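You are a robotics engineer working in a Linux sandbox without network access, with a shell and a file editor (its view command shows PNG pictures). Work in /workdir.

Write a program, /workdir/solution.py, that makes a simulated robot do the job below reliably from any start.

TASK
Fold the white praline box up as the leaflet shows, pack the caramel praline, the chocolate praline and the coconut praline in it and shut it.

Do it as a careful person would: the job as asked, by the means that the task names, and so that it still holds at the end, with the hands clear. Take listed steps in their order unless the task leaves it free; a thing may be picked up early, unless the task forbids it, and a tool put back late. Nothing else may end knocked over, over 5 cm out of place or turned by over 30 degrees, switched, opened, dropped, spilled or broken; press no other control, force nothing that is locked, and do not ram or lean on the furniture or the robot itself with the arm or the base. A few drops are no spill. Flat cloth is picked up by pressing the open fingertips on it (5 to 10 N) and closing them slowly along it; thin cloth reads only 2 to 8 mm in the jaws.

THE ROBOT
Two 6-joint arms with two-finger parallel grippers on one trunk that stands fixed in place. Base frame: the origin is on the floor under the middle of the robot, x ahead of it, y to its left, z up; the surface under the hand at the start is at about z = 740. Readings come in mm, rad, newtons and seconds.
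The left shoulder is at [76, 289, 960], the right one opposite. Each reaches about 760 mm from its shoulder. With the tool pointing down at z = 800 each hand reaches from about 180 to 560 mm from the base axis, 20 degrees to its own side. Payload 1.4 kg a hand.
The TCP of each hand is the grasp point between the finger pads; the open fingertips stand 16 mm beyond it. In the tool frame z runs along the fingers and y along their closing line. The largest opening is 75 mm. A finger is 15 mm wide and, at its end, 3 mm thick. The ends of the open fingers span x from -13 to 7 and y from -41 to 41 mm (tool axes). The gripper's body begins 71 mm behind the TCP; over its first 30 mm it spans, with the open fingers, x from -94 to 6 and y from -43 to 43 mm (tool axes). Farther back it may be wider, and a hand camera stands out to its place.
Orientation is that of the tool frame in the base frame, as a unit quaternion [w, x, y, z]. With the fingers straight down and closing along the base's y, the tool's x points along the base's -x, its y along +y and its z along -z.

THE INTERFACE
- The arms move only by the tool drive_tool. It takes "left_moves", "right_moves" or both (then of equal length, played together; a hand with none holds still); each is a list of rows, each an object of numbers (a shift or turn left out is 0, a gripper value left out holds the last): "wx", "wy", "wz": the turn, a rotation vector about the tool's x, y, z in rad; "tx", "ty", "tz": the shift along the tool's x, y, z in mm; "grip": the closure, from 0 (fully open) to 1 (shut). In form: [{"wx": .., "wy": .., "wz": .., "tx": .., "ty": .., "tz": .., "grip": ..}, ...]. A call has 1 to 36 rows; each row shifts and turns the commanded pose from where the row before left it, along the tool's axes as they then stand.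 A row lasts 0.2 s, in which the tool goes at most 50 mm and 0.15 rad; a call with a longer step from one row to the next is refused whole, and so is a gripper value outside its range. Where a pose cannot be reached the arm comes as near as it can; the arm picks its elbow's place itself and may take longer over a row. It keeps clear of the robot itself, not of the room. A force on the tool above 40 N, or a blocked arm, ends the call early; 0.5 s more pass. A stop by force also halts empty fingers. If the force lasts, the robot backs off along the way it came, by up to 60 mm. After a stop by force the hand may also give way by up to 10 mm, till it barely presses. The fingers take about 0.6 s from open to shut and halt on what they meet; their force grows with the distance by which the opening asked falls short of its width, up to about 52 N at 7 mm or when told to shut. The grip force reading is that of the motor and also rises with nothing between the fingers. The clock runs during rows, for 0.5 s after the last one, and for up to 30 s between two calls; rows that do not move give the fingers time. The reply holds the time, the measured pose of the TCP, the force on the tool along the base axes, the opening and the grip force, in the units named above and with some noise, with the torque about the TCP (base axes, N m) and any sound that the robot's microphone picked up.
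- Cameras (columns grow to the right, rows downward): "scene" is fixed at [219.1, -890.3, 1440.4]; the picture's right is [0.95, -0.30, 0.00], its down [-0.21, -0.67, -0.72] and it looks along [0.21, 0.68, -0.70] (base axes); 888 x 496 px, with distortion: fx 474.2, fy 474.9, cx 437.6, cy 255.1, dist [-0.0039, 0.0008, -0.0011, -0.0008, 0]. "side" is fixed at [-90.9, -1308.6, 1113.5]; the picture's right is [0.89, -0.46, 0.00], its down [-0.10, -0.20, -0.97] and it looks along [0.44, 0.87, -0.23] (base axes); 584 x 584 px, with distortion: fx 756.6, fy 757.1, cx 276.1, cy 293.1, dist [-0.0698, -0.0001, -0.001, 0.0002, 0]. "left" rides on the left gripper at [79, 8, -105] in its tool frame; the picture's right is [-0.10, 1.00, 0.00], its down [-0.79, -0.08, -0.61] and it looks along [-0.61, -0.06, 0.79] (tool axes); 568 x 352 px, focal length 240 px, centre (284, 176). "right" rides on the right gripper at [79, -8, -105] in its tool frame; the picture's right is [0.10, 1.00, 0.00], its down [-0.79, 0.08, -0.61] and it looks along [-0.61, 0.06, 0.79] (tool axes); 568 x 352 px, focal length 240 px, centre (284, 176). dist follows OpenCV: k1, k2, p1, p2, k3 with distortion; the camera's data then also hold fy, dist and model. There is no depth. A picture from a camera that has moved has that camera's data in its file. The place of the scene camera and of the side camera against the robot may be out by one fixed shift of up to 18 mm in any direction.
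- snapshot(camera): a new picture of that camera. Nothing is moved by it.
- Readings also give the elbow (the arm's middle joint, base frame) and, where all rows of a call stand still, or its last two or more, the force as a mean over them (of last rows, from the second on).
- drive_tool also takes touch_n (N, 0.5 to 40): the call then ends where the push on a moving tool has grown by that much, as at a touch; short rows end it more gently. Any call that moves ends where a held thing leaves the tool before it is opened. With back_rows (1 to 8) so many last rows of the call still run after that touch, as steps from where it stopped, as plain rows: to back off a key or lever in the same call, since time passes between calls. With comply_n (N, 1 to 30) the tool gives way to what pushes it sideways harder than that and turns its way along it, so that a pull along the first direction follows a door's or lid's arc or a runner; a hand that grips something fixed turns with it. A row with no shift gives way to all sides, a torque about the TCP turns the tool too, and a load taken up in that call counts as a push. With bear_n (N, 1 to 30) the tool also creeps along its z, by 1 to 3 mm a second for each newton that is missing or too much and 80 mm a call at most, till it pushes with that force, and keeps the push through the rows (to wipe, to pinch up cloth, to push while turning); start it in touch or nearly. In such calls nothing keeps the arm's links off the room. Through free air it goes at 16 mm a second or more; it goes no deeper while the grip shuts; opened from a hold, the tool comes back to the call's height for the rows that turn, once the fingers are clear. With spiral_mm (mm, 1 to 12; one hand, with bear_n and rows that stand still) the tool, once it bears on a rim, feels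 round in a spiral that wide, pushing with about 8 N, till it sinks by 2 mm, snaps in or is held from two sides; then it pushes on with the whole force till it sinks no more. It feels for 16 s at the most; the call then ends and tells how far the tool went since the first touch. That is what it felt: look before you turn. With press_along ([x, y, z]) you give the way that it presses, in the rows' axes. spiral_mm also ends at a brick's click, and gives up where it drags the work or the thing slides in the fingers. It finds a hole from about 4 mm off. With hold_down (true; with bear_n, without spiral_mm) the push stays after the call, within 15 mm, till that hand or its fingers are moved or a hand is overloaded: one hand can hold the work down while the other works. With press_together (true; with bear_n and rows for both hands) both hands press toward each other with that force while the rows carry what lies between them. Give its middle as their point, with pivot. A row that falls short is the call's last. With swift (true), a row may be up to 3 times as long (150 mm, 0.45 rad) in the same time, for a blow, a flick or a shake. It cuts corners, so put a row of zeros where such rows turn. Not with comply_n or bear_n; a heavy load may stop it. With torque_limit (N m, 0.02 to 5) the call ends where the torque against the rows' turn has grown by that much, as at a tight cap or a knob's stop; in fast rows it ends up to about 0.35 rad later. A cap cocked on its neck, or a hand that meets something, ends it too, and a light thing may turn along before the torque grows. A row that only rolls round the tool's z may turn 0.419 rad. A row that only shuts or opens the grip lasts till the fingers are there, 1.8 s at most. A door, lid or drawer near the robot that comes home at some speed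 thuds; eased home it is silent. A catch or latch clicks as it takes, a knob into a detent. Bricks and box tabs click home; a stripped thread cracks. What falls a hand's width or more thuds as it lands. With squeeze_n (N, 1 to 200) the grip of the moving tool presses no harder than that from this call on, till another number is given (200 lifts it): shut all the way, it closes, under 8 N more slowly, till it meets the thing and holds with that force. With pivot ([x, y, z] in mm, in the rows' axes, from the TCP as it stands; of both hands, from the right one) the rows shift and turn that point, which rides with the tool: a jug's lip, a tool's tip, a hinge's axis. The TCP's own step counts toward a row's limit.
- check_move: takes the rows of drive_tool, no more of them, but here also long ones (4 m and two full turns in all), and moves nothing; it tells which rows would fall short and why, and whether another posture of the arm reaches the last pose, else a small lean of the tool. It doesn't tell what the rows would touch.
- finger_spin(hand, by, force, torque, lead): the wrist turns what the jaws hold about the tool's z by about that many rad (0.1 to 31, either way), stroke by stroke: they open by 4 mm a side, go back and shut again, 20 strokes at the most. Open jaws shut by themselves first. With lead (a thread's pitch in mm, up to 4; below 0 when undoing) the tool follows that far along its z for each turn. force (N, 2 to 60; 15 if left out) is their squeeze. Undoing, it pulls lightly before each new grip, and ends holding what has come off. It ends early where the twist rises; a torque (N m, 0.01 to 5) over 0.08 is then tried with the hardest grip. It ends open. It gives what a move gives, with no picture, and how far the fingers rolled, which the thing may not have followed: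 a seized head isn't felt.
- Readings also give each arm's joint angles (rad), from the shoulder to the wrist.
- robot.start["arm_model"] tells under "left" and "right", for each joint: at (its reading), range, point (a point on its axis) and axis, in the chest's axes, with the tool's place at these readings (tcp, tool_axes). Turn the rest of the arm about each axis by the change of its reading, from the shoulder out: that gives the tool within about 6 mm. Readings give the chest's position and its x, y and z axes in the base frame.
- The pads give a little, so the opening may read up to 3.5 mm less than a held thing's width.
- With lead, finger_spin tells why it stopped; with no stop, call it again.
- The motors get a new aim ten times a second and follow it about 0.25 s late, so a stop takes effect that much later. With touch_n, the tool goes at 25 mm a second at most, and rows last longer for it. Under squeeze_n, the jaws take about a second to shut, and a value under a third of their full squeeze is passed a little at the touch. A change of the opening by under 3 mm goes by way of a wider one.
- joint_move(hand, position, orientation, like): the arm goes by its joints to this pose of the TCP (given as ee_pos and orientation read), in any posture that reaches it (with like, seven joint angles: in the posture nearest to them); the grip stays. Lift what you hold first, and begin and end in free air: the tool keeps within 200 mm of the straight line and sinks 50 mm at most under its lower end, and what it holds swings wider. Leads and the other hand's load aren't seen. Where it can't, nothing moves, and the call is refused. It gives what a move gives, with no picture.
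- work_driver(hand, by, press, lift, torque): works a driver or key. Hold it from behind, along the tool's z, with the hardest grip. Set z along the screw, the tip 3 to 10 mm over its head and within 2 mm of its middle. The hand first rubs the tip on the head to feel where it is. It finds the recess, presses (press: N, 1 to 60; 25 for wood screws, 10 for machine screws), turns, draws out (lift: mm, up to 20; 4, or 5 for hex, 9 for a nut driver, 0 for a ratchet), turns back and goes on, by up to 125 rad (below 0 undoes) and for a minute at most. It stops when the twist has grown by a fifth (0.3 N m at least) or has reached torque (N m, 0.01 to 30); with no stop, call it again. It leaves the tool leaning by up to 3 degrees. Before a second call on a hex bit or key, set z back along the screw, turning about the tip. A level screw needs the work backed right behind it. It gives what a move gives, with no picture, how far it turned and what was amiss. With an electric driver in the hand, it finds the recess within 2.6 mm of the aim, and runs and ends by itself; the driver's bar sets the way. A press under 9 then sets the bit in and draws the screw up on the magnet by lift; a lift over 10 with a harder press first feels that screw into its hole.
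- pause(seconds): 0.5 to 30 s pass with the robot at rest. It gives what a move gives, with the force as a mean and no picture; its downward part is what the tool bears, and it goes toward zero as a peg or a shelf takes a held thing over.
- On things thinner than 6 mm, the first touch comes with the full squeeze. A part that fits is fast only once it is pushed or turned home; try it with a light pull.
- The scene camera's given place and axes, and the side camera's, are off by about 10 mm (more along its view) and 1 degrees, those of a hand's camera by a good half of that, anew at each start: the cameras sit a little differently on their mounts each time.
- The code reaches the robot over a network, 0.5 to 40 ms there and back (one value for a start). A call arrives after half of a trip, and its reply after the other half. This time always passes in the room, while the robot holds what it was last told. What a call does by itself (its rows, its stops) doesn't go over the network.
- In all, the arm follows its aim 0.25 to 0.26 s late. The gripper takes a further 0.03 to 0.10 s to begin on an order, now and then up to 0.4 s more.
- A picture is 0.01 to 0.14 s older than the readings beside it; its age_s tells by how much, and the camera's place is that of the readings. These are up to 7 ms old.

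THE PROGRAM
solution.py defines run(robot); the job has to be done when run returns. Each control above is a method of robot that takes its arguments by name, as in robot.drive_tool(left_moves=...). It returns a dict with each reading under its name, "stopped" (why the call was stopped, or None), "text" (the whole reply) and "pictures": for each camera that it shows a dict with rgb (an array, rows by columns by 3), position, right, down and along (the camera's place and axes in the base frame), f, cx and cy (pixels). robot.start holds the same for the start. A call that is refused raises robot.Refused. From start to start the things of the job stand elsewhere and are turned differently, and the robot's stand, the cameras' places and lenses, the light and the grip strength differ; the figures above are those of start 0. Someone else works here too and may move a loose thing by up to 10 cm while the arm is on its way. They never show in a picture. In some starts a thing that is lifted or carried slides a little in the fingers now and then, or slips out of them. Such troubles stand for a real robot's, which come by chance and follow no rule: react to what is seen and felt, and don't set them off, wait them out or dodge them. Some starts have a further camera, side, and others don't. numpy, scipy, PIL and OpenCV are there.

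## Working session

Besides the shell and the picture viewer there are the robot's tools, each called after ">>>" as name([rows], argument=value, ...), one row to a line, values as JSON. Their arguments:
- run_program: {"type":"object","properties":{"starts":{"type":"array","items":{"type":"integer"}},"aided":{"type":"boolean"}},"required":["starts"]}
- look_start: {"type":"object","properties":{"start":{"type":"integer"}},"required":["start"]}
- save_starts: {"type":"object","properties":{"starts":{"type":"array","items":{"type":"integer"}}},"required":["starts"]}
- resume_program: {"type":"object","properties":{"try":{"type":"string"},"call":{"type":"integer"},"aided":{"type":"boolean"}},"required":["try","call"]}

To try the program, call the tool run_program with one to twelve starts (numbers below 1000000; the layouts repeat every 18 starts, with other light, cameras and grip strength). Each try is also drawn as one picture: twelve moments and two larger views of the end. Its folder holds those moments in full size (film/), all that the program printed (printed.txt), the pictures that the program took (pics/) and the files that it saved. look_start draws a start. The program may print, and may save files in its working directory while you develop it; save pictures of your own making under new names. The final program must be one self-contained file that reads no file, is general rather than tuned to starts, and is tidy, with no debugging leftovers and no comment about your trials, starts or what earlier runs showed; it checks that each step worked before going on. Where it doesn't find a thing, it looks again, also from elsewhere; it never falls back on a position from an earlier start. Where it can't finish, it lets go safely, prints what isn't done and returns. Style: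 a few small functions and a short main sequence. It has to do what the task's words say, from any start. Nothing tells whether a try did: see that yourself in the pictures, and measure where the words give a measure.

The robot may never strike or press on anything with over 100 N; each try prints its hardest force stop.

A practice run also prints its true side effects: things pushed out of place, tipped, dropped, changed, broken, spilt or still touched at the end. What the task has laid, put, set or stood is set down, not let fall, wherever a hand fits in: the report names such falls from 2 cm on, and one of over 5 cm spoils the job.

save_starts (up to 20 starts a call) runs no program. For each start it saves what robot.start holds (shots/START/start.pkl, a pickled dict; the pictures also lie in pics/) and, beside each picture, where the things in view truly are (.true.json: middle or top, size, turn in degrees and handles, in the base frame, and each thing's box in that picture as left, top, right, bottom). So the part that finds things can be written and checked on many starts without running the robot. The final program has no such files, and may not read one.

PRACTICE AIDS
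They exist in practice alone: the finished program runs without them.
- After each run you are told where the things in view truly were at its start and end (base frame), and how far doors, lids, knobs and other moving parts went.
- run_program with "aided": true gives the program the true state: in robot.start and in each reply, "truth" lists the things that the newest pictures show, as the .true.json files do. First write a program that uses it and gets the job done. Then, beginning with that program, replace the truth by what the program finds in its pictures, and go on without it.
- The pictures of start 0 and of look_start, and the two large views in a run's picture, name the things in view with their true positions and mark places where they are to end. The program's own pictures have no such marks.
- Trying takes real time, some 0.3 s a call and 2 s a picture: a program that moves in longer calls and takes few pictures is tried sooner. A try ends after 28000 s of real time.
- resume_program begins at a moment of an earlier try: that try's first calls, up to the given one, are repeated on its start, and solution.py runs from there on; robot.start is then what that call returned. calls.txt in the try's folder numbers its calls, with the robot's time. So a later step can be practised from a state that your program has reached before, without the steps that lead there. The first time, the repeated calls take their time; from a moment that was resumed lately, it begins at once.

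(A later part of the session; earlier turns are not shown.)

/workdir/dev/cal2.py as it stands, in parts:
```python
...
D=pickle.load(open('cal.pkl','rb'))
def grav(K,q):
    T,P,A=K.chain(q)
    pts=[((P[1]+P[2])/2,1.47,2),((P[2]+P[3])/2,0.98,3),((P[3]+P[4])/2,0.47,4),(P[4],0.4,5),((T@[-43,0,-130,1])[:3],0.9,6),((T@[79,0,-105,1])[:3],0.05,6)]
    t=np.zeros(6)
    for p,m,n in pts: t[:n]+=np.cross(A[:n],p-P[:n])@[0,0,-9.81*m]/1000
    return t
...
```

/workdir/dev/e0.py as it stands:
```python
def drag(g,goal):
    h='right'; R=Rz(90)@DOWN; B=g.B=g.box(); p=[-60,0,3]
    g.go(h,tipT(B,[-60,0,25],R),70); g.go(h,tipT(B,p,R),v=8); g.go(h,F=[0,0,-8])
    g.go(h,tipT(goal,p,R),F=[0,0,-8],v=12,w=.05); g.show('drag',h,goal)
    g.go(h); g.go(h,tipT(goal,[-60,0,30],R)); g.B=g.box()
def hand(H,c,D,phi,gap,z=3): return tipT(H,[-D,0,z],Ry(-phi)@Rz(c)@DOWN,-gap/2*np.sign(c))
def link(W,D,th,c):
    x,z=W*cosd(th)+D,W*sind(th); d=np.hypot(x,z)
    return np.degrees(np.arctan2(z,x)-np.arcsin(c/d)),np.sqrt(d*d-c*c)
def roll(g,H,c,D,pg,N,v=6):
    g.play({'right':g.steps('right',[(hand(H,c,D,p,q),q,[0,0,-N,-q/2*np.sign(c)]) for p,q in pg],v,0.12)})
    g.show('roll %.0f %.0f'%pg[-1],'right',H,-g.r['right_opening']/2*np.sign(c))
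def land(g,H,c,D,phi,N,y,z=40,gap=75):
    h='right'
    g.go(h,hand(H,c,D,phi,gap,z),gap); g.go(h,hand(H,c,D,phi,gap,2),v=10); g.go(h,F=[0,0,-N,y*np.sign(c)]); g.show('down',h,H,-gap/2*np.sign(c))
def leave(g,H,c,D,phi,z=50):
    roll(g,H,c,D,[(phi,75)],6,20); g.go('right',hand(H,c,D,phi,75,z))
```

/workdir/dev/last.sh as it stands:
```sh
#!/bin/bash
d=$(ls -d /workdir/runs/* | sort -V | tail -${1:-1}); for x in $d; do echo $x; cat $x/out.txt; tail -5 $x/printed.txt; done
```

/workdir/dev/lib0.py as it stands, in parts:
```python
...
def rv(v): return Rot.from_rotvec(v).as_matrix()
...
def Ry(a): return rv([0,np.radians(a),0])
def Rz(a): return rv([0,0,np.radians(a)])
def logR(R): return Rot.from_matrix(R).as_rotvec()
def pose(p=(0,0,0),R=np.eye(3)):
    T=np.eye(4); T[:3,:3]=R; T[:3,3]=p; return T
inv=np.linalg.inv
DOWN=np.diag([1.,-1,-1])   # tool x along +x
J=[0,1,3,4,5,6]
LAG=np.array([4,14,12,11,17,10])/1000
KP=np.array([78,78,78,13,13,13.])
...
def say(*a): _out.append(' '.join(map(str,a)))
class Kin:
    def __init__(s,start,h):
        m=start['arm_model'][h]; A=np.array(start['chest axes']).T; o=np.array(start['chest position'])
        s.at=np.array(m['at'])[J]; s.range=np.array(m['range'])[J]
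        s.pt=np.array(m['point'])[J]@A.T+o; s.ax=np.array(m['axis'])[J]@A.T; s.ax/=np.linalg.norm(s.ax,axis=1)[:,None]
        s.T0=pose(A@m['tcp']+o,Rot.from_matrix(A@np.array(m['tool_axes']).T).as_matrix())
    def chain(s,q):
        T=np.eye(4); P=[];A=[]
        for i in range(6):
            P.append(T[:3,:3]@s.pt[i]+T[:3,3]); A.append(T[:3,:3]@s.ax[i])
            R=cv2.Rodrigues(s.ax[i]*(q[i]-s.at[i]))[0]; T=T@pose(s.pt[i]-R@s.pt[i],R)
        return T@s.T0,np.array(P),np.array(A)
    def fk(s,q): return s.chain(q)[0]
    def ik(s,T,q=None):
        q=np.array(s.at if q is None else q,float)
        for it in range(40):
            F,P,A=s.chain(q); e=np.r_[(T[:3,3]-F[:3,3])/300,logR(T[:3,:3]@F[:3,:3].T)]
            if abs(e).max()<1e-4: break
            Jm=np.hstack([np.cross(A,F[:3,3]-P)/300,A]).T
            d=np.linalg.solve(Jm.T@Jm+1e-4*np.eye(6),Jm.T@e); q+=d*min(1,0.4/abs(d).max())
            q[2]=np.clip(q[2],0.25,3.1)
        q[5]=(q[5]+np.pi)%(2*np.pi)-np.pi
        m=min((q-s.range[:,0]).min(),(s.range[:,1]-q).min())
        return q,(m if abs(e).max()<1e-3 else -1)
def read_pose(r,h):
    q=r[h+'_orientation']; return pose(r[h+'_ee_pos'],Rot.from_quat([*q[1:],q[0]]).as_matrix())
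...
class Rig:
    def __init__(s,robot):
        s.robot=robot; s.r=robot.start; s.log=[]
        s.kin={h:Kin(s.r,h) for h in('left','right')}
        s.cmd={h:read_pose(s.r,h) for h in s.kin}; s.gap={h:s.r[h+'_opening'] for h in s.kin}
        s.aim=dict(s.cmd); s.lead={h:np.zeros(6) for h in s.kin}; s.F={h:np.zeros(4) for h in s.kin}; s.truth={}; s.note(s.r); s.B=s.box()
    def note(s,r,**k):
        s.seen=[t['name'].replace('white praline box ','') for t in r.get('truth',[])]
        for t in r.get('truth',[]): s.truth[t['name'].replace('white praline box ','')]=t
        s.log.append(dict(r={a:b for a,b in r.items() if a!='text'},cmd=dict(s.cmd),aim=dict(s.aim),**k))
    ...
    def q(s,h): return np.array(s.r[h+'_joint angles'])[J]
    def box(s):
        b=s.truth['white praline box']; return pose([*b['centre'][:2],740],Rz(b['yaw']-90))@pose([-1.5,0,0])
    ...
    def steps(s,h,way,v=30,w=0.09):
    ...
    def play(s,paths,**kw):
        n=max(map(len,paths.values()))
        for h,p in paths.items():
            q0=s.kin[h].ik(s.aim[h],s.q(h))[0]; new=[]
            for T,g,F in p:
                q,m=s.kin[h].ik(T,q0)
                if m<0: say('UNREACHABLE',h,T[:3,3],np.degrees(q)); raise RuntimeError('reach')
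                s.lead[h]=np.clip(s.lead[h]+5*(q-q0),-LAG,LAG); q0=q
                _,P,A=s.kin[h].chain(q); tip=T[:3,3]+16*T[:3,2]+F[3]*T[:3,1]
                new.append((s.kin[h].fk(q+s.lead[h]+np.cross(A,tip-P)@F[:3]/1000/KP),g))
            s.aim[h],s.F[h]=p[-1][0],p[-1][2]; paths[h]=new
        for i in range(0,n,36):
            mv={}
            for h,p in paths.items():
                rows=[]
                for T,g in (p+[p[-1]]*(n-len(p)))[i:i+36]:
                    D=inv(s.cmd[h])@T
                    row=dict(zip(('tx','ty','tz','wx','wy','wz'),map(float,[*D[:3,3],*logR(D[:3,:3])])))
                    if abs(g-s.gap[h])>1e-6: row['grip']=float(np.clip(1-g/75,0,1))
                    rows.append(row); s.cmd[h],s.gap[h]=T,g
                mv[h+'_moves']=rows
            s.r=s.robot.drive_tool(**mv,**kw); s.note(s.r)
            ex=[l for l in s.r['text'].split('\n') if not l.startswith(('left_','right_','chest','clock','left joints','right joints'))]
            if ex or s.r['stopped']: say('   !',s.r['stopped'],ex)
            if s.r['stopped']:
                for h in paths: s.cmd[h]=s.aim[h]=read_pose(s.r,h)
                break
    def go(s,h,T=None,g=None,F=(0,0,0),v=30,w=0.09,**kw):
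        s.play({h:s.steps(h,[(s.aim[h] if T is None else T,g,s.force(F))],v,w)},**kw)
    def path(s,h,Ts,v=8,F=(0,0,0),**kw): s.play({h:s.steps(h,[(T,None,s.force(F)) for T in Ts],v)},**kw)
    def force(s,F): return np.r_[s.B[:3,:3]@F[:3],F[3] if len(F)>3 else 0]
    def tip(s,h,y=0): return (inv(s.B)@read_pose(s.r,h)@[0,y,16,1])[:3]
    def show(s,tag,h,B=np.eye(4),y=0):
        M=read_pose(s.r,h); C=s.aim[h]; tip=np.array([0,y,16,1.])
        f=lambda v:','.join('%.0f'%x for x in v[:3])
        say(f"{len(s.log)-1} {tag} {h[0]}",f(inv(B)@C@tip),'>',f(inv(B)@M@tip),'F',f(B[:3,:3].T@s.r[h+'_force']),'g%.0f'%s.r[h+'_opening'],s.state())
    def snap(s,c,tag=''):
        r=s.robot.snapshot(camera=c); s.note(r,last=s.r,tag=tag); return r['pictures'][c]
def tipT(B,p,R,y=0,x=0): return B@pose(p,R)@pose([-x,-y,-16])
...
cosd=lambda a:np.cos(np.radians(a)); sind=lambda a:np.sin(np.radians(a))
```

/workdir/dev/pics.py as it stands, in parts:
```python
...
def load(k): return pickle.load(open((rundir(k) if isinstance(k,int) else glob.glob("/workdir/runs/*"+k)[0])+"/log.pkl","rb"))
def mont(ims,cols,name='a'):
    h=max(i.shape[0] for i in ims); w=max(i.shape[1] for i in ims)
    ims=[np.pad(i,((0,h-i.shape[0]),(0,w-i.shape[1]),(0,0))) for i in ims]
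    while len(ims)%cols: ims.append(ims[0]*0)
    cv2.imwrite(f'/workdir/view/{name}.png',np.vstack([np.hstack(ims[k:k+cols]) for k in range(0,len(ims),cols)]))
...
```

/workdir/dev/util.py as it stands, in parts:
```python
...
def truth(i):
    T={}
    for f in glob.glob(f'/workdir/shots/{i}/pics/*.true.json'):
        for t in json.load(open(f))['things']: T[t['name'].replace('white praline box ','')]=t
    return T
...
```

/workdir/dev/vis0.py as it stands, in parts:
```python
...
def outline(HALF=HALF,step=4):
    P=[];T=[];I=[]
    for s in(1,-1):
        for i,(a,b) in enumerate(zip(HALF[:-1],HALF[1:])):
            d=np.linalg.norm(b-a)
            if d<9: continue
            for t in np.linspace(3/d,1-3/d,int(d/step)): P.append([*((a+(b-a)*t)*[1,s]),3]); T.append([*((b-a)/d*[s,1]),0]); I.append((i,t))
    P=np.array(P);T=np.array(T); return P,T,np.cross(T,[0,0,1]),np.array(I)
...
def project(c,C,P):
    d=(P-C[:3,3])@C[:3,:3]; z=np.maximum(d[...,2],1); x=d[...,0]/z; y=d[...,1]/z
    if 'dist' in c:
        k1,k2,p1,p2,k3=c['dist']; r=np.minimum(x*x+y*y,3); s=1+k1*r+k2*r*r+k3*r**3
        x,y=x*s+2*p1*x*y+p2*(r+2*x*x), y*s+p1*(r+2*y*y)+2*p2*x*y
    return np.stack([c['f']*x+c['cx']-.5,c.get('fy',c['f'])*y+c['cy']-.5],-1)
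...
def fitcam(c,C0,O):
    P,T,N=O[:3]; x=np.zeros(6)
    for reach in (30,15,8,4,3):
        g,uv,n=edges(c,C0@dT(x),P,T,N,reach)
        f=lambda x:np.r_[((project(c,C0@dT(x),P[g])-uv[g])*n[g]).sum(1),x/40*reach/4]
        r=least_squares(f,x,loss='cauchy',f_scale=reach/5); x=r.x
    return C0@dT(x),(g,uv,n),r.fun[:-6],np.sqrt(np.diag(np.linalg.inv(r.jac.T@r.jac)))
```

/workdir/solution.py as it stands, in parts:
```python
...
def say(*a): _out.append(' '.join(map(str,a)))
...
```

View /workdir/view/a.png

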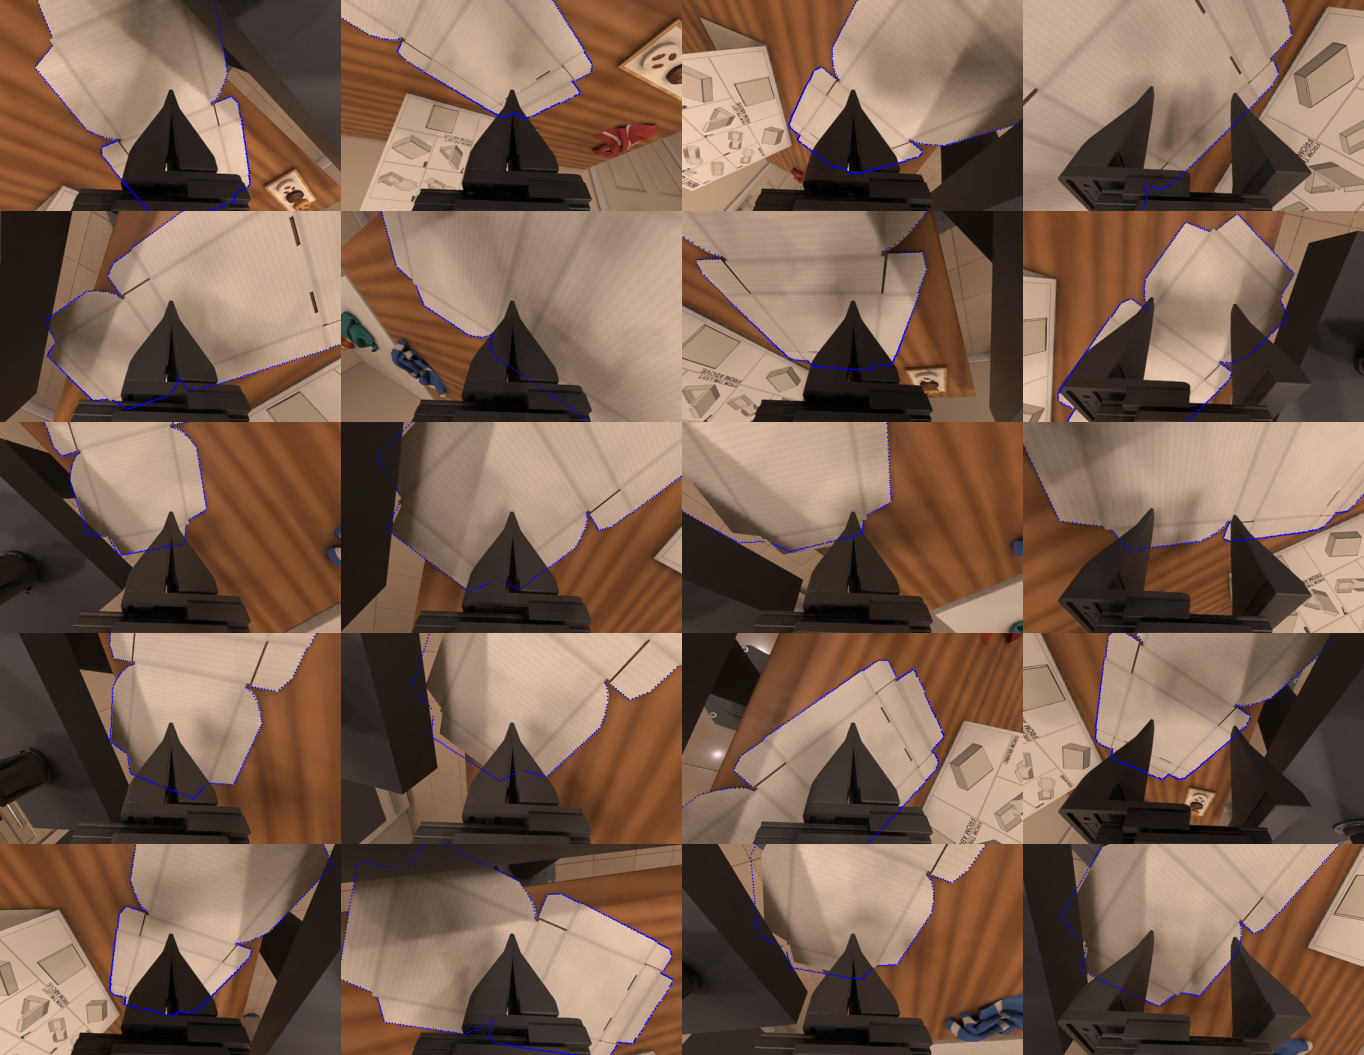

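```bash
cd /workdir/dev; python3 -c "
from pics import load
for run in ('012_start13','012_start16'):
  last=None
  for i,e in enumerate(load(run)):
    for t in e['r'].get('truth',[]):
        if t['name']=='white praline box':
            v=(t['centre'],t['yaw'])
            if v!=last: print(run,i,v,e['r'].get('clock')); last=v
"; cat ../runs/012_start16/printed.txt | tail; head -8 ../runs/012_start16/calls.txt | cut -c1-200
```

```text
012_start13 0 ([404.0, -51.0, 741.0], 179.0) 0.0
012_start16 0 ([393.0, -98.0, 741.0], 150.0) 0.0
012_start16 61 ([392.0, -98.0, 742.0], 150.0) 107.5
1 3.0 s drive_tool
2 6.0 s drive_tool
3 6.0 s snapshot
4 9.0 s drive_tool
5 9.0 s snapshot
6 13.2 s drive_tool
7 13.2 s snapshot
8 19.8 s drive_tool
```

```bash
cd /workdir/dev; cat > cal3.py <<'E'
from cal2 import *
O_=outline()
N=42
for run,(B,st,out) in D.items():
    print(st['chest position'],st['chest axes'])
    for h in('right','left'):
        K=Kin(st,h); O=[o for o in out if o['h']==h][:22]
        Q=np.array([np.array(o['r'][h+'_joint angles'])[J] for o in O]); G=[grav(K,q) for q in Q]
        S=np.tanh(np.diff(np.vstack([K.at,Q]),axis=0)/.03)
        M=[inv(K.fk(q))@o['C0'] for q,o in zip(Q,O)]; P0=pose(K.pt[0])
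        def model(x,i): 
            g=G[i]; return P0@pose(x[12:15],rv(np.radians(x[15:18])))@inv(P0)@K.fk(Q[i]+np.radians(x[6:12]+x[18:24]*g+x[24:30]*S[i]+x[30:36]*np.tanh(g/.05)+x[36:42]*(Q[i]-Q.mean(0))))@M[i]@pose(x[:3],rv(np.radians(x[3:6])))
        def res(x,pri=True):
            r=[]
            for i,o in enumerate(O):
                E=inv(o['C'])@model(x,i); r.append(np.r_[(E@[0,0,140,1])[:3]-[0,0,140],np.degrees(logR(E[:3,:3]))*2]/(max(1,o['sd'].max()) if pri else 1))
            return np.r_[np.ravel(r),x[:3]/5*.3,x[3:6]/.6*.3,x[6:12]/3*.3,x[12:15]/10*.3,x[15:18]/3*.3,x[18:]/.5*.3] if pri else np.array(r)
        def fit(n):
            x=np.zeros(N); x[:n]=least_squares(lambda y:res(np.r_[y,np.zeros(N-n)]),x[:n],loss='soft_l1',f_scale=.5).x; return x
        for it in range(2):
            x=fit(18)
            for i,o in enumerate(O):
                C,ed,r,sd=fitcam(o['c'],inv(B)@model(x,i),O_); o.update(C=B@C,ed=ed,res=r,sd=sd)
        print(run,h,K.pt[0])
        for n in(18,24,30):
            x=fit(n); r=res(x,False); print(n,'rms',np.sqrt((r**2).mean(0)),'med',np.median(abs(r),0)); 
            if n in(18,30): print('    ',' '.join(str(v) for v in x[:n].reshape(-1,6)))
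pickle.dump(D,open('cal.pkl','wb'))
E
time python3 cal3.py
```

```text
[-0.1, 0.1, 959.8] [[1.0, 0.0004, 0.0], [-0.0004, 1.0, 0.0], [0.0, 0.0, 1.0]]
012_start13 right [  60.02 -299.88  918.9 ]
18 rms [1.07 2.15 0.77 1.12 0.66 0.5 ] med [0.56 0.86 0.23 0.37 0.41 0.44]
     [ 2.86  2.78 -8.92 -0.16 -0.23 -0.33] [ 0.1   0.45 -0.04 -0.36  0.55  0.75] [-1.12  1.19 -4.72 -0.04 -0.89  0.1 ]
24 rms [0.92 2.01 0.88 1.03 0.5  0.4 ] med [0.48 0.7  0.27 0.14 0.32 0.28]
30 rms [0.81 1.69 0.94 1.02 0.48 0.3 ] med [0.36 0.34 0.21 0.12 0.2  0.14]
     [ 2.9   2.   -8.04  0.03 -0.21 -0.25] [ 0.09  0.37 -0.8  -0.67  0.67  0.68] [-2.37  1.02 -2.39  0.02 -0.81  0.09] [-0.    0.03  0.1   0.75  0.59  0.  ] [-0.15 -0.05  0.    0.02 -0.15 -0.03]
012_start13 left [ 59.78 300.12 918.9 ]
18 rms [1.84 1.06 0.68 0.4  0.72 0.48] med [1.07 0.58 0.58 0.39 0.17 0.42]
     [-3.17  0.82  1.4   0.12  0.27  0.23] [-0.04  0.74 -0.27  0.32  0.64  3.53] [-1.78 -0.17 -2.01  0.11 -0.46  0.04]
24 rms [1.08 0.86 0.56 0.45 0.84 0.34] med [0.64 0.62 0.39 0.43 0.2  0.24]
30 rms [1.16 0.49 0.51 0.32 0.64 0.39] med [0.26 0.37 0.29 0.25 0.2  0.19]
     [-2.35 -0.46  3.34  0.1   0.3   0.17] [ 0.11  0.29 -1.54 -0.11  0.77  3.7 ] [-0.66  1.05  0.16  0.13 -0.31 -0.11] [-0.    0.02  0.25  0.58  0.11 -0.02] [-0.17 -0.04 -0.01  0.06 -0.12 -0.07]
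[0.3, 0.0, 960.1] [[1.0, 0.0004, 0.0], [-0.0004, 1.0, 0.0], [0.0, 0.0, 1.0]]
012_start16 right [  60.42 -299.98  919.2 ]
18 rms [3.35 3.46 3.65 2.48 3.82 2.01] med [0.81 0.72 0.54 0.63 0.69 0.56]
     [-0.54  3.18  3.3   0.27 -0.02  0.13] [-0.21  0.95  0.75 -6.01 -0.83  1.71] [-19.58   2.56  -2.89  -0.56  -1.59  -0.2 ]
24 rms [3.25 3.48 3.66 2.46 3.79 1.99] med [1.07 0.66 0.57 0.49 0.43 0.47]
30 rms [3.62 3.36 3.77 2.49 3.75 2.02] med [0.67 0.53 0.5  0.5  0.34 0.27]
     [-0.39  1.77  5.39  0.53 -0.02  0.08] [-0.17  0.91  0.83 -6.39 -0.78  1.89] [-19.96   1.79   1.46  -0.37  -1.49  -0.17] [-0.    0.02  0.    0.59  0.85 -0.08] [-0.13 -0.1  -0.1  -0.04 -0.12  0.02]
012_start16 left [ 60.18 300.02 919.2 ]
18 rms [1.4  1.41 1.43 0.81 0.56 0.51] med [0.6  0.42 0.7  0.35 0.16 0.39]
     [-0.74 -1.27  8.12  0.12 -0.23 -0.1 ] [-0.19  1.72  0.79  3.75 -0.55 -1.79] [20.73  0.84  0.65 -0.3  -1.45  0.19]
24 rms [1.11 1.3  1.51 0.75 0.57 0.45] med [0.51 0.31 0.71 0.3  0.26 0.28]
30 rms [1.   0.95 1.12 0.77 0.47 0.28] med [0.61 0.33 0.46 0.17 0.13 0.18]
     [-0.07 -1.18  8.04  0.14 -0.19 -0.08] [-0.12  2.15 -1.43  3.96 -0.36 -1.76] [20.28  1.99 -1.4  -0.68 -1.43  0.12] [ 0.   -0.    0.26  0.45  0.18  0.04] [-0.19 -0.05 -0.06 -0.02 -0.12 -0.11]
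real	0m24.420s
user	0m24.513s
sys	0m0.084s
```

```bash
cd /workdir/dev; cat > /tmp/f.py <<'E'
import sys; sys.path.insert(0,'/workdir/dev')
from cal2 import *; from pics import mont
ims=[]
for run,(B,st,out) in D.items():
    for h in('right','left'):
        O=[o for o in out if o['h']==h]
        for op in (1,0):
            S=[o['c']['rgb'] for o in O if (o['r'][h+'_opening']>70)==op]
            im=np.median(S,0).astype(np.uint8)[130:300,184:384,::-1]
            print(run,h,op,len(S),[o['r'][h+'_opening'] for o in O if (o['r'][h+'_opening']>70)==op][:4])
            ims.append(cv2.resize((255*(im/255.)**.5).astype(np.uint8),None,fx=2,fy=2,interpolation=cv2.INTER_CUBIC))
mont(ims,4)
E
python3 /tmp/f.py
```

```text
012_start13 right 1 5 [74.9, 74.9, 74.8, 75.2]
012_start13 right 0 25 [0.1, 0.1, 0.1, 0.0]
012_start13 left 1 3 [74.5, 75.0, 74.7]
012_start13 left 0 9 [0.3, 0.3, 0.3, 0.2]
012_start16 right 1 5 [74.8, 75.1, 75.0, 74.6]
012_start16 right 0 29 [0.1, 0.1, 0.1, 0.3]
012_start16 left 1 3 [74.7, 75.0, 74.8]
012_start16 left 0 9 [0.0, 0.0, 0.0, 0.0]
```

View /workdir/view/a.png

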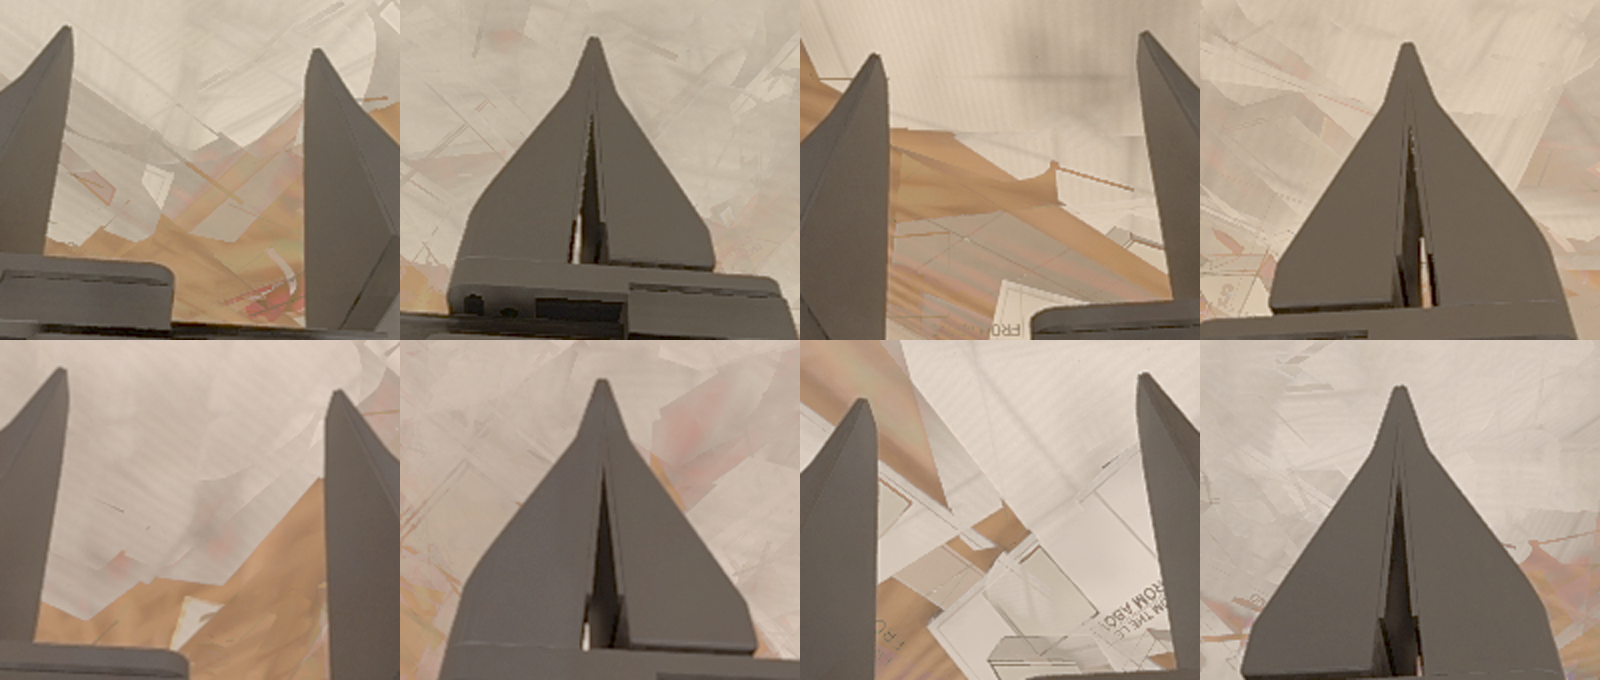

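```bash
cd /workdir/dev; cat > cal5.py <<'E'
from cal2 import *
def apex(im):
    v=im.astype(np.float32).sum(2); out=[]
    for x0 in(190,315):
        w=v[120:185,x0:x0+65]; lo,hi=np.percentile(w,8),np.percentile(w[:25],50)
        a=np.clip((hi*.85-w)/(hi*.85-lo*1.6),0,1); rows=a.sum(1); k=np.where(rows<.7)[0].max()+1
        c=np.cumsum(rows[k-1:]); t=k-1+np.interp(25,np.r_[0,c],np.arange(len(c)+1))
        wt=a[k-1:k+12]*np.clip(t-np.arange(k-1,k+12),0,1)[:,None]
        out.append([x0+(wt.sum(0)*np.arange(65)).sum()/wt.sum(),120+(wt.sum(1)*np.arange(k-1,k+12)).sum()/wt.sum()])
    return np.array(out)
CAL={}
for run,(B,st,out) in D.items():
    for h in('right','left'):
        K=Kin(st,h); A=[o for o in out if o['h']==h]; O=A[:22]
        ap=apex(np.median([o['c']['rgb'] for o in O if o['r'][h+'_opening']>70],0))
        Q=np.array([np.array(o['r'][h+'_joint angles'])[J] for o in O]); G=[grav(K,q) for q in Q]
        S=np.tanh(np.diff(np.vstack([K.at,Q]),axis=0)/.03)
        M=[inv(read_pose(o['r'],h))@o['C0'] for q,o in zip(Q,O)]; P0=pose(K.pt[0]); M0=pose(np.mean([m[:3,3] for m in M],0),Rot.from_matrix([m[:3,:3] for m in M]).mean().as_matrix())
        mount=lambda x:M0@pose(x[:3],rv(np.radians(x[3:6])))
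        C0=np.array([.1,.1,.1,.6,.6,.6])
        def model(x,i): 
            g=G[i]; return P0@pose(x[12:15],rv(np.radians(x[15:18])))@inv(P0)@K.fk(Q[i]+np.radians(x[6:12]+C0*(1+x[18:24])*g-np.array([.15,0,0,.03,.14,.05])*S[i]))@mount(x)
        def res(x,pri=True):
            r=[]
            for i,o in enumerate(O):
                E=inv(o['C'])@model(x,i); r.append(np.r_[(E@[0,0,140,1])[:3]-[0,0,140],np.degrees(logR(E[:3,:3]))*2]/(max(1,o['sd'].max()) if pri else 1))
            return np.r_[np.ravel(r),x[:3]/5*.3,x[3:6]/.6*.3,x[6:12]/3*.3,x[12:15]/15*.3,x[15:18]/1*.3,x[18:]/.5*.3] if pri else np.array(r)
        x=least_squares(res,np.zeros(24),loss='soft_l1',f_scale=.5).x; r=res(x,False)
        print(run,h,'med',np.median(abs(r),0),'\n   ',' '.join(str(v) for v in x.reshape(-1,6)))
        t=least_squares(lambda p:(project(O[0]['c'],mount(x),np.array([[p[0],p[1]-39,p[2]],[p[0],p[1]+39,p[2]]]))-ap).ravel(),[3,0,14.])
        print('   apex',ap.ravel(),t.x,t.fun,M0[:3,3]); CAL[run[4:],h]=x.round(2).tolist()
        for o in A[22:]:
            q=np.array(o['r'][h+'_joint angles'])[J]
            Tm=P0@pose(x[12:15],rv(np.radians(x[15:18])))@inv(P0)@K.fk(q+np.radians(x[6:12]+C0*(1+x[18:24])*grav(K,q)))
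            C=B@fitcam(o['c'],inv(B)@Tm@mount(x),outline())[0]
            print('      ',(C@inv(mount(x))@[0,0,16,1])[:3],(Tm@[0,0,16,1])[:3],o['r'][h+'_force'])
pickle.dump(CAL,open('calx.pkl','wb'))
E
python3 cal5.py
```

```text
012_start13 right med [0.42 0.57 0.34 0.16 0.2  0.16] 
    [ 2.84  1.48 -7.01  0.01 -0.2  -0.23] [ 0.19  0.54 -0.93 -0.59  0.64  0.7 ] [-2.77  0.56 -1.25  0.01 -0.82  0.02] [-0.   -0.88  0.19  0.19  0.33 -0.01]
   apex [216.25 144.65 350.14 155.22] [9.79 1.81 7.05] [ 0.05 -0.56 -0.05  0.57] [  79.53   -7.74 -105.58]
       [ 519.89 -438.33  756.69] [ 520.82 -440.27  756.41] [-3.5, 0.7, 3.4]
       [ 514.73 -436.45  740.96] [ 515.35 -437.65  739.5 ] [1.3, 0.4, 7.8]
       [ 514.78 -436.47  741.03] [ 514.29 -436.08  738.48] [-2.2, 0.1, 14.7]
       [ 514.83 -436.59  741.19] [ 511.04 -436.35  735.27] [-2.5, 1.3, 26.3]
       [ 561.51 -105.8   755.35] [ 560.75 -106.02  754.67] [-0.9, -0.3, 2.4]
       [ 560.72 -108.84  739.24] [ 556.89 -109.53  741.37] [-5.9, -2.6, 7.9]
       [ 560.22 -108.68  739.67] [ 555.19 -108.35  739.99] [-0.2, -0.6, 15.8]
       [ 558.9  -108.7   740.94] [ 550.16 -113.01  732.15] [-1.7, -0.2, 27.3]
012_start13 left med [0.34 0.39 0.52 0.25 0.17 0.21] 
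    [-2.21 -0.34  3.31  0.14  0.25  0.13] [ 0.17 -0.52 -0.94  0.36  0.86  3.65] [ 0.04 -0.51 -2.49 -0.04 -0.37 -0.02] [-0.   -0.46  0.78 -0.2  -0.04 -0.02]
   apex [219.68 158.26 356.55 147.12] [ 4.91  0.84 13.57] [ 0.02  0.25 -0.02 -0.24] [  79.29    7.68 -104.99]
012_start16 right med [0.85 0.84 0.46 0.51 0.3  0.26] 
    [-0.32  0.92  6.77  0.54 -0.    0.09] [-0.33  0.89  0.42 -6.22 -0.73  1.81] [-20.97   1.15   2.42  -0.41  -1.43  -0.04] [-0.   -0.85 -0.42  0.08  0.5  -0.06]
   apex [212.5  145.21 374.6  149.9 ] [16.3   3.46 -1.11] [ 0.36 -4.28 -0.37  4.45] [  79.36   -7.94 -105.62]
       [ 304.03 -496.74  753.02] [ 303.59 -501.51  756.73] [0.5, 1.3, 3.3]
       [ 300.54 -493.35  735.83] [ 300.07 -498.19  738.89] [1.1, 0.5, 3.2]
       [ 300.43 -492.8   735.3 ] [ 299.77 -497.14  738.4 ] [-0.4, 2.7, 12.9]
       [ 300.53 -492.78  735.1 ] [ 299.34 -495.83  737.83] [-3.0, 3.9, 24.0]
       [ 500.17 -220.87  763.23] [ 502.9  -219.65  761.07] [0.8, -1.1, 2.8]
       [ 500.17 -221.29  740.26] [ 495.16 -221.57  741.83] [-2.2, -1.0, 6.2]
       [ 498.19 -221.71  741.45] [ 494.16 -222.2   740.91] [-2.5, 0.6, 14.3]
       [ 498.93 -221.27  741.15] [ 489.96 -223.63  738.62] [-1.2, 0.9, 25.8]
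       [ 432.92 -318.36  763.67] [ 434.22 -319.47  761.42] [0.7, 0.2, 2.6]
       [ 428.06 -319.14  742.9 ] [ 428.82 -320.22  739.84] [1.6, -1.2, 5.1]
       [ 427.86 -319.22  743.01] [ 428.29 -320.23  739.46] [0.3, -0.5, 12.5]
       [ 427.95 -319.26  742.82] [ 426.77 -318.81  739.11] [-0.3, -1.0, 23.3]
012_start16 left med [0.44 0.46 0.37 0.18 0.14 0.23] 
    [-0.03 -1.94  8.34  0.2  -0.22 -0.09] [ 0.    1.74 -0.38  4.02 -0.56 -1.44] [22.34  2.13 -2.07 -0.76 -1.75 -0.  ] [ 0.   -0.72  0.15 -0.24  0.06  0.06]
   apex [201.   150.53 356.18 147.97] [13.04 -2.49  6.27] [ 0.44  5.24 -0.42 -5.03] [  79.06    7.75 -104.9 ]
```

```bash
cd /workdir/dev; python3 - <<'E'
import pickle
s=open('lib0.py').read()
CAL=pickle.load(open('calx.pkl','rb'))
s=s.replace("class Kin:","CALX="+repr({h:CAL['start13',h] for h in('left','right')})+"\nFLEX=np.radians([.1,.1,.1,.6,.6,.6])\nclass Kin:")
s=s.replace("    def chain(s,q):","""        s.x=np.array(CALX[h]); P0=pose(s.pt[0]); s.base=P0@pose(s.x[12:15],rv(np.radians(s.x[15:18])))@inv(P0)
    def off(s,q,F):
        T,P,A=s.chain(q)
        pts=[((P[1]+P[2])/2,1.47,2),((P[2]+P[3])/2,0.98,3),((P[3]+P[4])/2,0.47,4),(P[4],0.4,5),((T@[-43,0,-130,1])[:3],0.9,6),((T@[79,0,-105,1])[:3],0.05,6)]
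        t=np.zeros(6)
        for p,m,n in pts: t[:n]+=np.cross(A[:n],p-P[:n])@[0,0,-9.81*m]/1000
        push=np.cross(A,T[:3,3]+16*T[:3,2]+F[3]*T[:3,1]-P)@F[:3]/1000
        return np.radians(s.x[6:12])+FLEX*(1+s.x[18:24])*t-FLEX*push,push/KP
    def chain(s,q):""",1)
s=s.replace("s.aim=dict(s.cmd); s.lead","s.lead").replace("s.truth={}; s.note","s.aim={h:s.now(h) for h in s.kin}; s.truth={}; s.note")
s=s.replace("    def box(s):","    def now(s,h): K=s.kin[h]; return K.base@K.fk(s.q(h)+K.off(s.q(h),s.F[h])[0])\n    def box(s):")
s=s.replace("q0=s.kin[h].ik(s.aim[h],s.q(h))[0]","K=s.kin[h]; q0=K.ik(inv(K.base)@s.aim[h],s.q(h))[0]").replace("q,m=s.kin[h].ik(T,q0)","q,m=K.ik(inv(K.base)@T,q0)")
s=s.replace("""                _,P,A=s.kin[h].chain(q); tip=T[:3,3]+16*T[:3,2]+F[3]*T[:3,1]
                new.append((s.kin[h].fk(q+s.lead[h]+np.cross(A,tip-P)@F[:3]/1000/KP),g))""","""                o,d=K.off(q,F); C=K.fk(q-o+s.lead[h]+d); C0=new[-1][0] if new else s.cmd[h]; D=inv(C0)@C
                k=int(max(np.linalg.norm(D[:3,3])/48,np.linalg.norm(logR(D[:3,:3]))/.14))+1
                new+=[(C0@pose(D[:3,3]*i/k,rv(logR(D[:3,:3])*i/k)),g) for i in range(1,k+1)]""")
s=s.replace("        n=max(map(len,paths.values()))\n","").replace("        for i in range(0,n,36):","        n=max(map(len,paths.values()))\n        for i in range(0,n,36):")
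s=s.replace("for h in paths: s.cmd[h]=s.aim[h]=read_pose(s.r,h)","for h in paths: s.cmd[h]=read_pose(s.r,h); s.F[h]=np.zeros(4); s.aim[h]=s.now(h)")
s=s.replace("(inv(s.B)@read_pose(s.r,h)@","(inv(s.B)@s.now(h)@").replace("M=read_pose(s.r,h); C","M=s.now(h); C")
s=s.replace("LAG=np.array([4,14,12,11,17,10])","LAG=np.array([6.5,14,12,11,19,11])")
open('lib1.py','w').write(s)
E
cat > e1.py <<'E'
def hold(g,f,l,N=20,lean=30,az=20,c=90,gap=0):
    h='left'; R=Rz(az)@Ry(lean)@Rz(c)@DOWN; g.B=g.box()
    g.go(h,tipT(g.B,[f,l,90],R),gap); g.go(h,tipT(g.B,[f,l,2],R),v=15); g.go(h,F=[0,0,-N]); g.show('hold',h,g.B)
def wipe(g,H,c,way,gap=75,v=6):
    h='right'; y=gap/2*np.sign(c)
    g.play({h:g.steps(h,[(tipT(H,[x,0,z],Ry(t)@Rz(c)@DOWN,y),gap,np.r_[H[:3,:3]@[fx,0,fz],y]) for x,z,t,fx,fz in way],v)}); g.show('w',h,H,y)
def arc(a,b,W=50,rad=10,M=4):
    out=[]
    for t in np.linspace(a,b,int(abs(b-a)/6)+2)[1:]:
        r=np.interp(t,[30,70],[W,W-12]); fr=np.interp(t,[10,45,70],[rad,3,0]); ft=np.interp(t,[0,10],[1,M])
        out.append((r*cosd(t)+2*sind(t),r*sind(t)+2-2*cosd(t),3,-fr*cosd(t)-ft*sind(t),-fr*sind(t)+ft*cosd(t)))
    return out
E
cat > e.py <<'E'
def main(g):
    h='right'; g.go(h,pose([0,-80,0])@g.aim[h]); hold(g,75,0,22); c=-90
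    H=g.box()@pose([-55,-96.5,0],Rz(-90))
    wipe(g,H,c,[(56,40,-3,0,0)],v=30); wipe(g,H,c,[(56,0,-1,0,0),(56,0,3,0,-3)]); g.snap(h)
    wipe(g,H,c,[(50,0,3,-3,-3),(50,0,3,-11,-3)],v=2); g.snap(h)
    for a,b in((0,8),(8,20),(20,45),(45,90),(90,130),(130,172)):
        wipe(g,H,c,arc(a,b)); g.snap(h)
        if b==20 and g.truth['left side']['now']<5: return
    wipe(g,H,c,[(-38,7,3,0,-10)]); g.snap('scene')
    wipe(g,H,c,[(-38,7,3,0,0),(-25,40,3,0,0),(0,65,3,0,0)]); g.snap(h)
    for i in range(2):
        g.r=g.robot.pause(seconds=5); g.note(g.r); g.show('wait',h,H)
E
cat lib1.py e0.py e1.py e.py > ../solution.py
```

```text
(no output)
```

>>> run_program(starts=[13], aided=true)

```text
start 13: the program ran to its end; ended at 18 s after 13 calls; force stops 0; side effects: treat box is still touched; treat box left side is still touched; picture: runs/013_start13/film.png
truly, at the start (base frame, mm): white praline box middle [404.0, -51.0, 741.0], turned 179.0 degrees; caramel praline middle [478.0, 294.0, 758.0], turned -86.0 degrees; white praline box inside top [404.0, -53.0, 743.0], turned 179.0 degrees; chocolate praline middle [398.0, 289.0, 758.0], turned -46.0 degrees; coconut praline middle [318.0, 283.0, 758.0], turned -6.0 degrees; white praline box right side middle [283.0, -50.0, 741.0], turned to 0.0 degrees (shut 90.0, open 0.0); praline board middle [398.0, 289.0, 745.0], turned 94.0 degrees; white praline box right front ear middle [284.0, 78.0, 741.0], turned to -0.0 degrees (shut 90.0, open 0.0); white praline box right back ear middle [281.0, -176.0, 741.0], turned to 0.0 degrees (shut 90.0, open 0.0); white praline box inner wall middle [406.0, 132.0, 741.0], turned to 0.0 degrees (shut 90.0, open 0.0); white praline box front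 wall middle [405.0, 76.0, 741.0], turned to -0.0 degrees (shut 90.0, open 0.0); white praline box wall top middle [406.0, 104.0, 741.0], turned to -0.0 degrees (shut 90.0, open 0.0); white praline box back wall middle [403.0, -178.0, 741.0], turned to -0.0 degrees (shut 90.0, open 0.0); white praline box left side middle [526.0, -52.0, 741.0], turned to 0.0 degrees (shut 90.0, open 0.0); white praline box right lid wing middle [290.0, -301.0, 741.0], turned to 0.0 degrees (shut 90.0, open 0.0); white praline box left front ear middle [527.0, 75.0, 741.0], turned to -0.0 degrees (shut 90.0, open 0.0)
truly, at the end (base frame, mm): white praline box middle [394.0, -53.0, 741.0], turned 175.0 degrees; caramel praline middle [478.0, 294.0, 758.0], turned -86.0 degrees; white praline box inside top [394.0, -55.0, 743.0], turned 175.0 degrees; chocolate praline middle [398.0, 289.0, 758.0], turned -46.0 degrees; coconut praline middle [318.0, 283.0, 758.0], turned -6.0 degrees; white praline box front wall middle [405.0, 73.0, 742.0], turned to 0.1 degrees (shut 90.0, open 0.0); white praline box left side middle [515.0, -64.0, 744.0], turned to 4.8 degrees (shut 90.0, open 0.0); white praline box left back ear middle [504.0, -189.0, 744.0], turned to 0.0 degrees (shut 90.0, open 0.0); white praline box wall top middle [407.0, 101.0, 742.0], turned to -0.0 degrees (shut 90.0, open 0.0); white praline box inner wall middle [410.0, 129.0, 742.0], turned to -0.0 degrees (shut 90.0, open 0.0); white praline box right front ear middle [284.0, 84.0, 742.0], turned to 0.0 degrees (shut 90.0, open 0.0); white praline box back wall middle [383.0, -180.0, 741.0], turned to 0.0 degrees (shut 90.0, open 0.0); white praline box left front ear middle [526.0, 63.0, 744.0], turned to 0.0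 degrees (shut 90.0, open 0.0); white praline box right side middle [273.0, -43.0, 742.0], turned to 0.1 degrees (shut 90.0, open 0.0); white praline box left lid wing middle [484.0, -313.0, 742.0], turned to 0.0 degrees (shut 90.0, open 0.0); white praline box lid middle [373.0, -301.0, 742.0], turned to -0.0 degrees (shut 90.0, open 0.0)
truly, parts that move: white praline box right side turns from 90 (shut) to 0 (open) degrees: 0 at the start, 0 to 0.1 on the way, 0.1 at the end; white praline box right front ear turns from 90 (shut) to 0 (open) degrees: -0 at the start, -0 to -0 on the way, 0 at the end; white praline box right back ear turns from 90 (shut) to 0 (open) degrees: 0 at the start, 0 to 0 on the way, 0 at the end; white praline box inner wall turns from 90 (shut) to 0 (open) degrees: 0 at the start, 0 to 0 on the way, -0 at the end; white praline box front wall turns from 90 (shut) to 0 (open) degrees: -0 at the start, -0 to 0.1 on the way, 0.1 at the end; white praline box wall top turns from 90 (shut) to 0 (open) degrees: -0 at the start, -0 to -0 on the way, -0 at the end; white praline box back wall turns from 90 (shut) to 0 (open) degrees: -0 at the start, -0 to -0 on the way, 0 at the end; white praline box left side turns from 90 (shut) to 0 (open) degrees: 0 at the start, 0 to 6.6 on the way, 4.8 at the end
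```

```bash
cd /workdir/dev; ./last.sh
```

```text
/workdir/runs/013_start13
4 hold l 75,0,2 > 71,3,5 F 3,3,27 g0 | 405,-51,741 y179 t0 
5 w r 56,-0,40 > 58,-4,42 F -1,-1,0 g75 | 405,-51,741 y179 t0 
6 w r 56,-0,-0 > 59,1,1 F -9,-3,5 g75 | 405,-51,741 y179 t0 
8 w r 50,-0,-0 > 55,6,5 F 19,4,4 g75 | 404,-51,741 y179 t0 
10 w r 50,-0,7 > 42,-4,9 F 15,2,-4 g75 | 396,-53,741 y176 t0 LS7
12 w r 48,-0,17 > 39,-7,8 F 1,-6,-3 g75 | 394,-53,741 y175 t0 LS5
```

```bash
cd /workdir/dev; cat > e1.py <<'E'
def pin(g,H,c,way,v=8,tag='p',h='right',**kw):
    """way: D,z,phi,gap,gapcmd,N"""
    st=g.steps(h,[(hand(H,c,D,p,q,z),qc,[0,0,-N,-q/2*np.sign(c)]) for D,z,p,q,qc,N in way],v,0.1); last=g.gap[h]; out=[]
    for T,q,F in st:
        if abs(q-last)>3.1: last=q
        out.append((T,last,F))
    g.play({h:out},**kw); g.show(tag+' %.0f'%way[-1][2],h,H,-g.r[h+'_opening']/2*np.sign(c))
def grip(g,h,q,**kw): g.play({h:[(g.aim[h],q,g.F[h])]},**kw)
def lift(g,H,c,W,D,top,N=22,S=18,h='right'):
    q=W+D+8
    pin(g,H,c,[(D,25,-4,q,q,0)],30); pin(g,H,c,[(D,2,-4,q,q,0),(D,2,-4,q,q,N)]); g.snap(h)
    pin(g,H,c,[(D,2,-4.5,q-7,q-7,N)],3); grip(g,h,0,squeeze_n=S); q=g.r[h+'_opening']; D=q-W+1; g.snap(h)
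    for p in (12,25,top): pin(g,H,c,[(D,3,p,q,0,N)]); g.snap(h)
    grip(g,h,75,squeeze_n=200); pin(g,H,c,[(D,3,15,75,75,8),(D,35,10,75,75,0)],20)
def stage(g,H,c,W,t0,N=16,top=45,tmax=172,h='right'):
    D=min(W+3,70-W*cosd(t0)); c0=W*sind(t0)-2; pg=[]
    pin(g,H,c,[(D,c0+15,0,75,75,0)],30); pin(g,H,c,[(D,2,0,75,75,0),(D,2,0,75,75,N)],12); g.snap(h)
    for t in np.arange(t0,tmax+1,4):
        cc=min(c0,np.interp(t,[t0,max(t0+20,90)],[c0,30])); ok=np.hypot(W*cosd(t)+D,W*sind(t))>cc
        p,q=link(W,D,t,cc) if ok else (0,0)
        if t-p>88 or not ok: p,q=link(max(W-cc,22),D,t,0)
        if p>top or (W*cosd(t)+D)*cosd(p)+W*sind(t)*sind(p)<1: break
        pg.append((D,3,p,min(q+2,75),min(q+1,75),N))
    say('to',t,np.array(pg[-1]))
    for i in range(0,len(pg),7): pin(g,H,c,pg[i:i+7],squeeze_n=20); g.snap(h)
    pin(g,H,c,[(D,3,20,75,75,8),(D,60,0,75,75,0)],20,squeeze_n=200)
E
cat > e.py <<'E'
def main(g):
    h='right'; g.go('left',pose([0,200,0])@g.aim['left']); c=-90; name='left side'
    HH=lambda:g.box()@pose([-20,-96.5,0],Rz(-90))
    lift(g,HH(),c,50,6,40)
    for i in range(3):
        t0=g.truth[name]['now']
        if t0<5: return
        stage(g,HH(),c,50,t0)
    for i in range(2):
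        g.r=g.robot.pause(seconds=5); g.note(g.r); g.show('wait',h,g.B)
E
cat lib1.py e0.py e1.py e.py > ../solution.py
```

```text
(no output)
```

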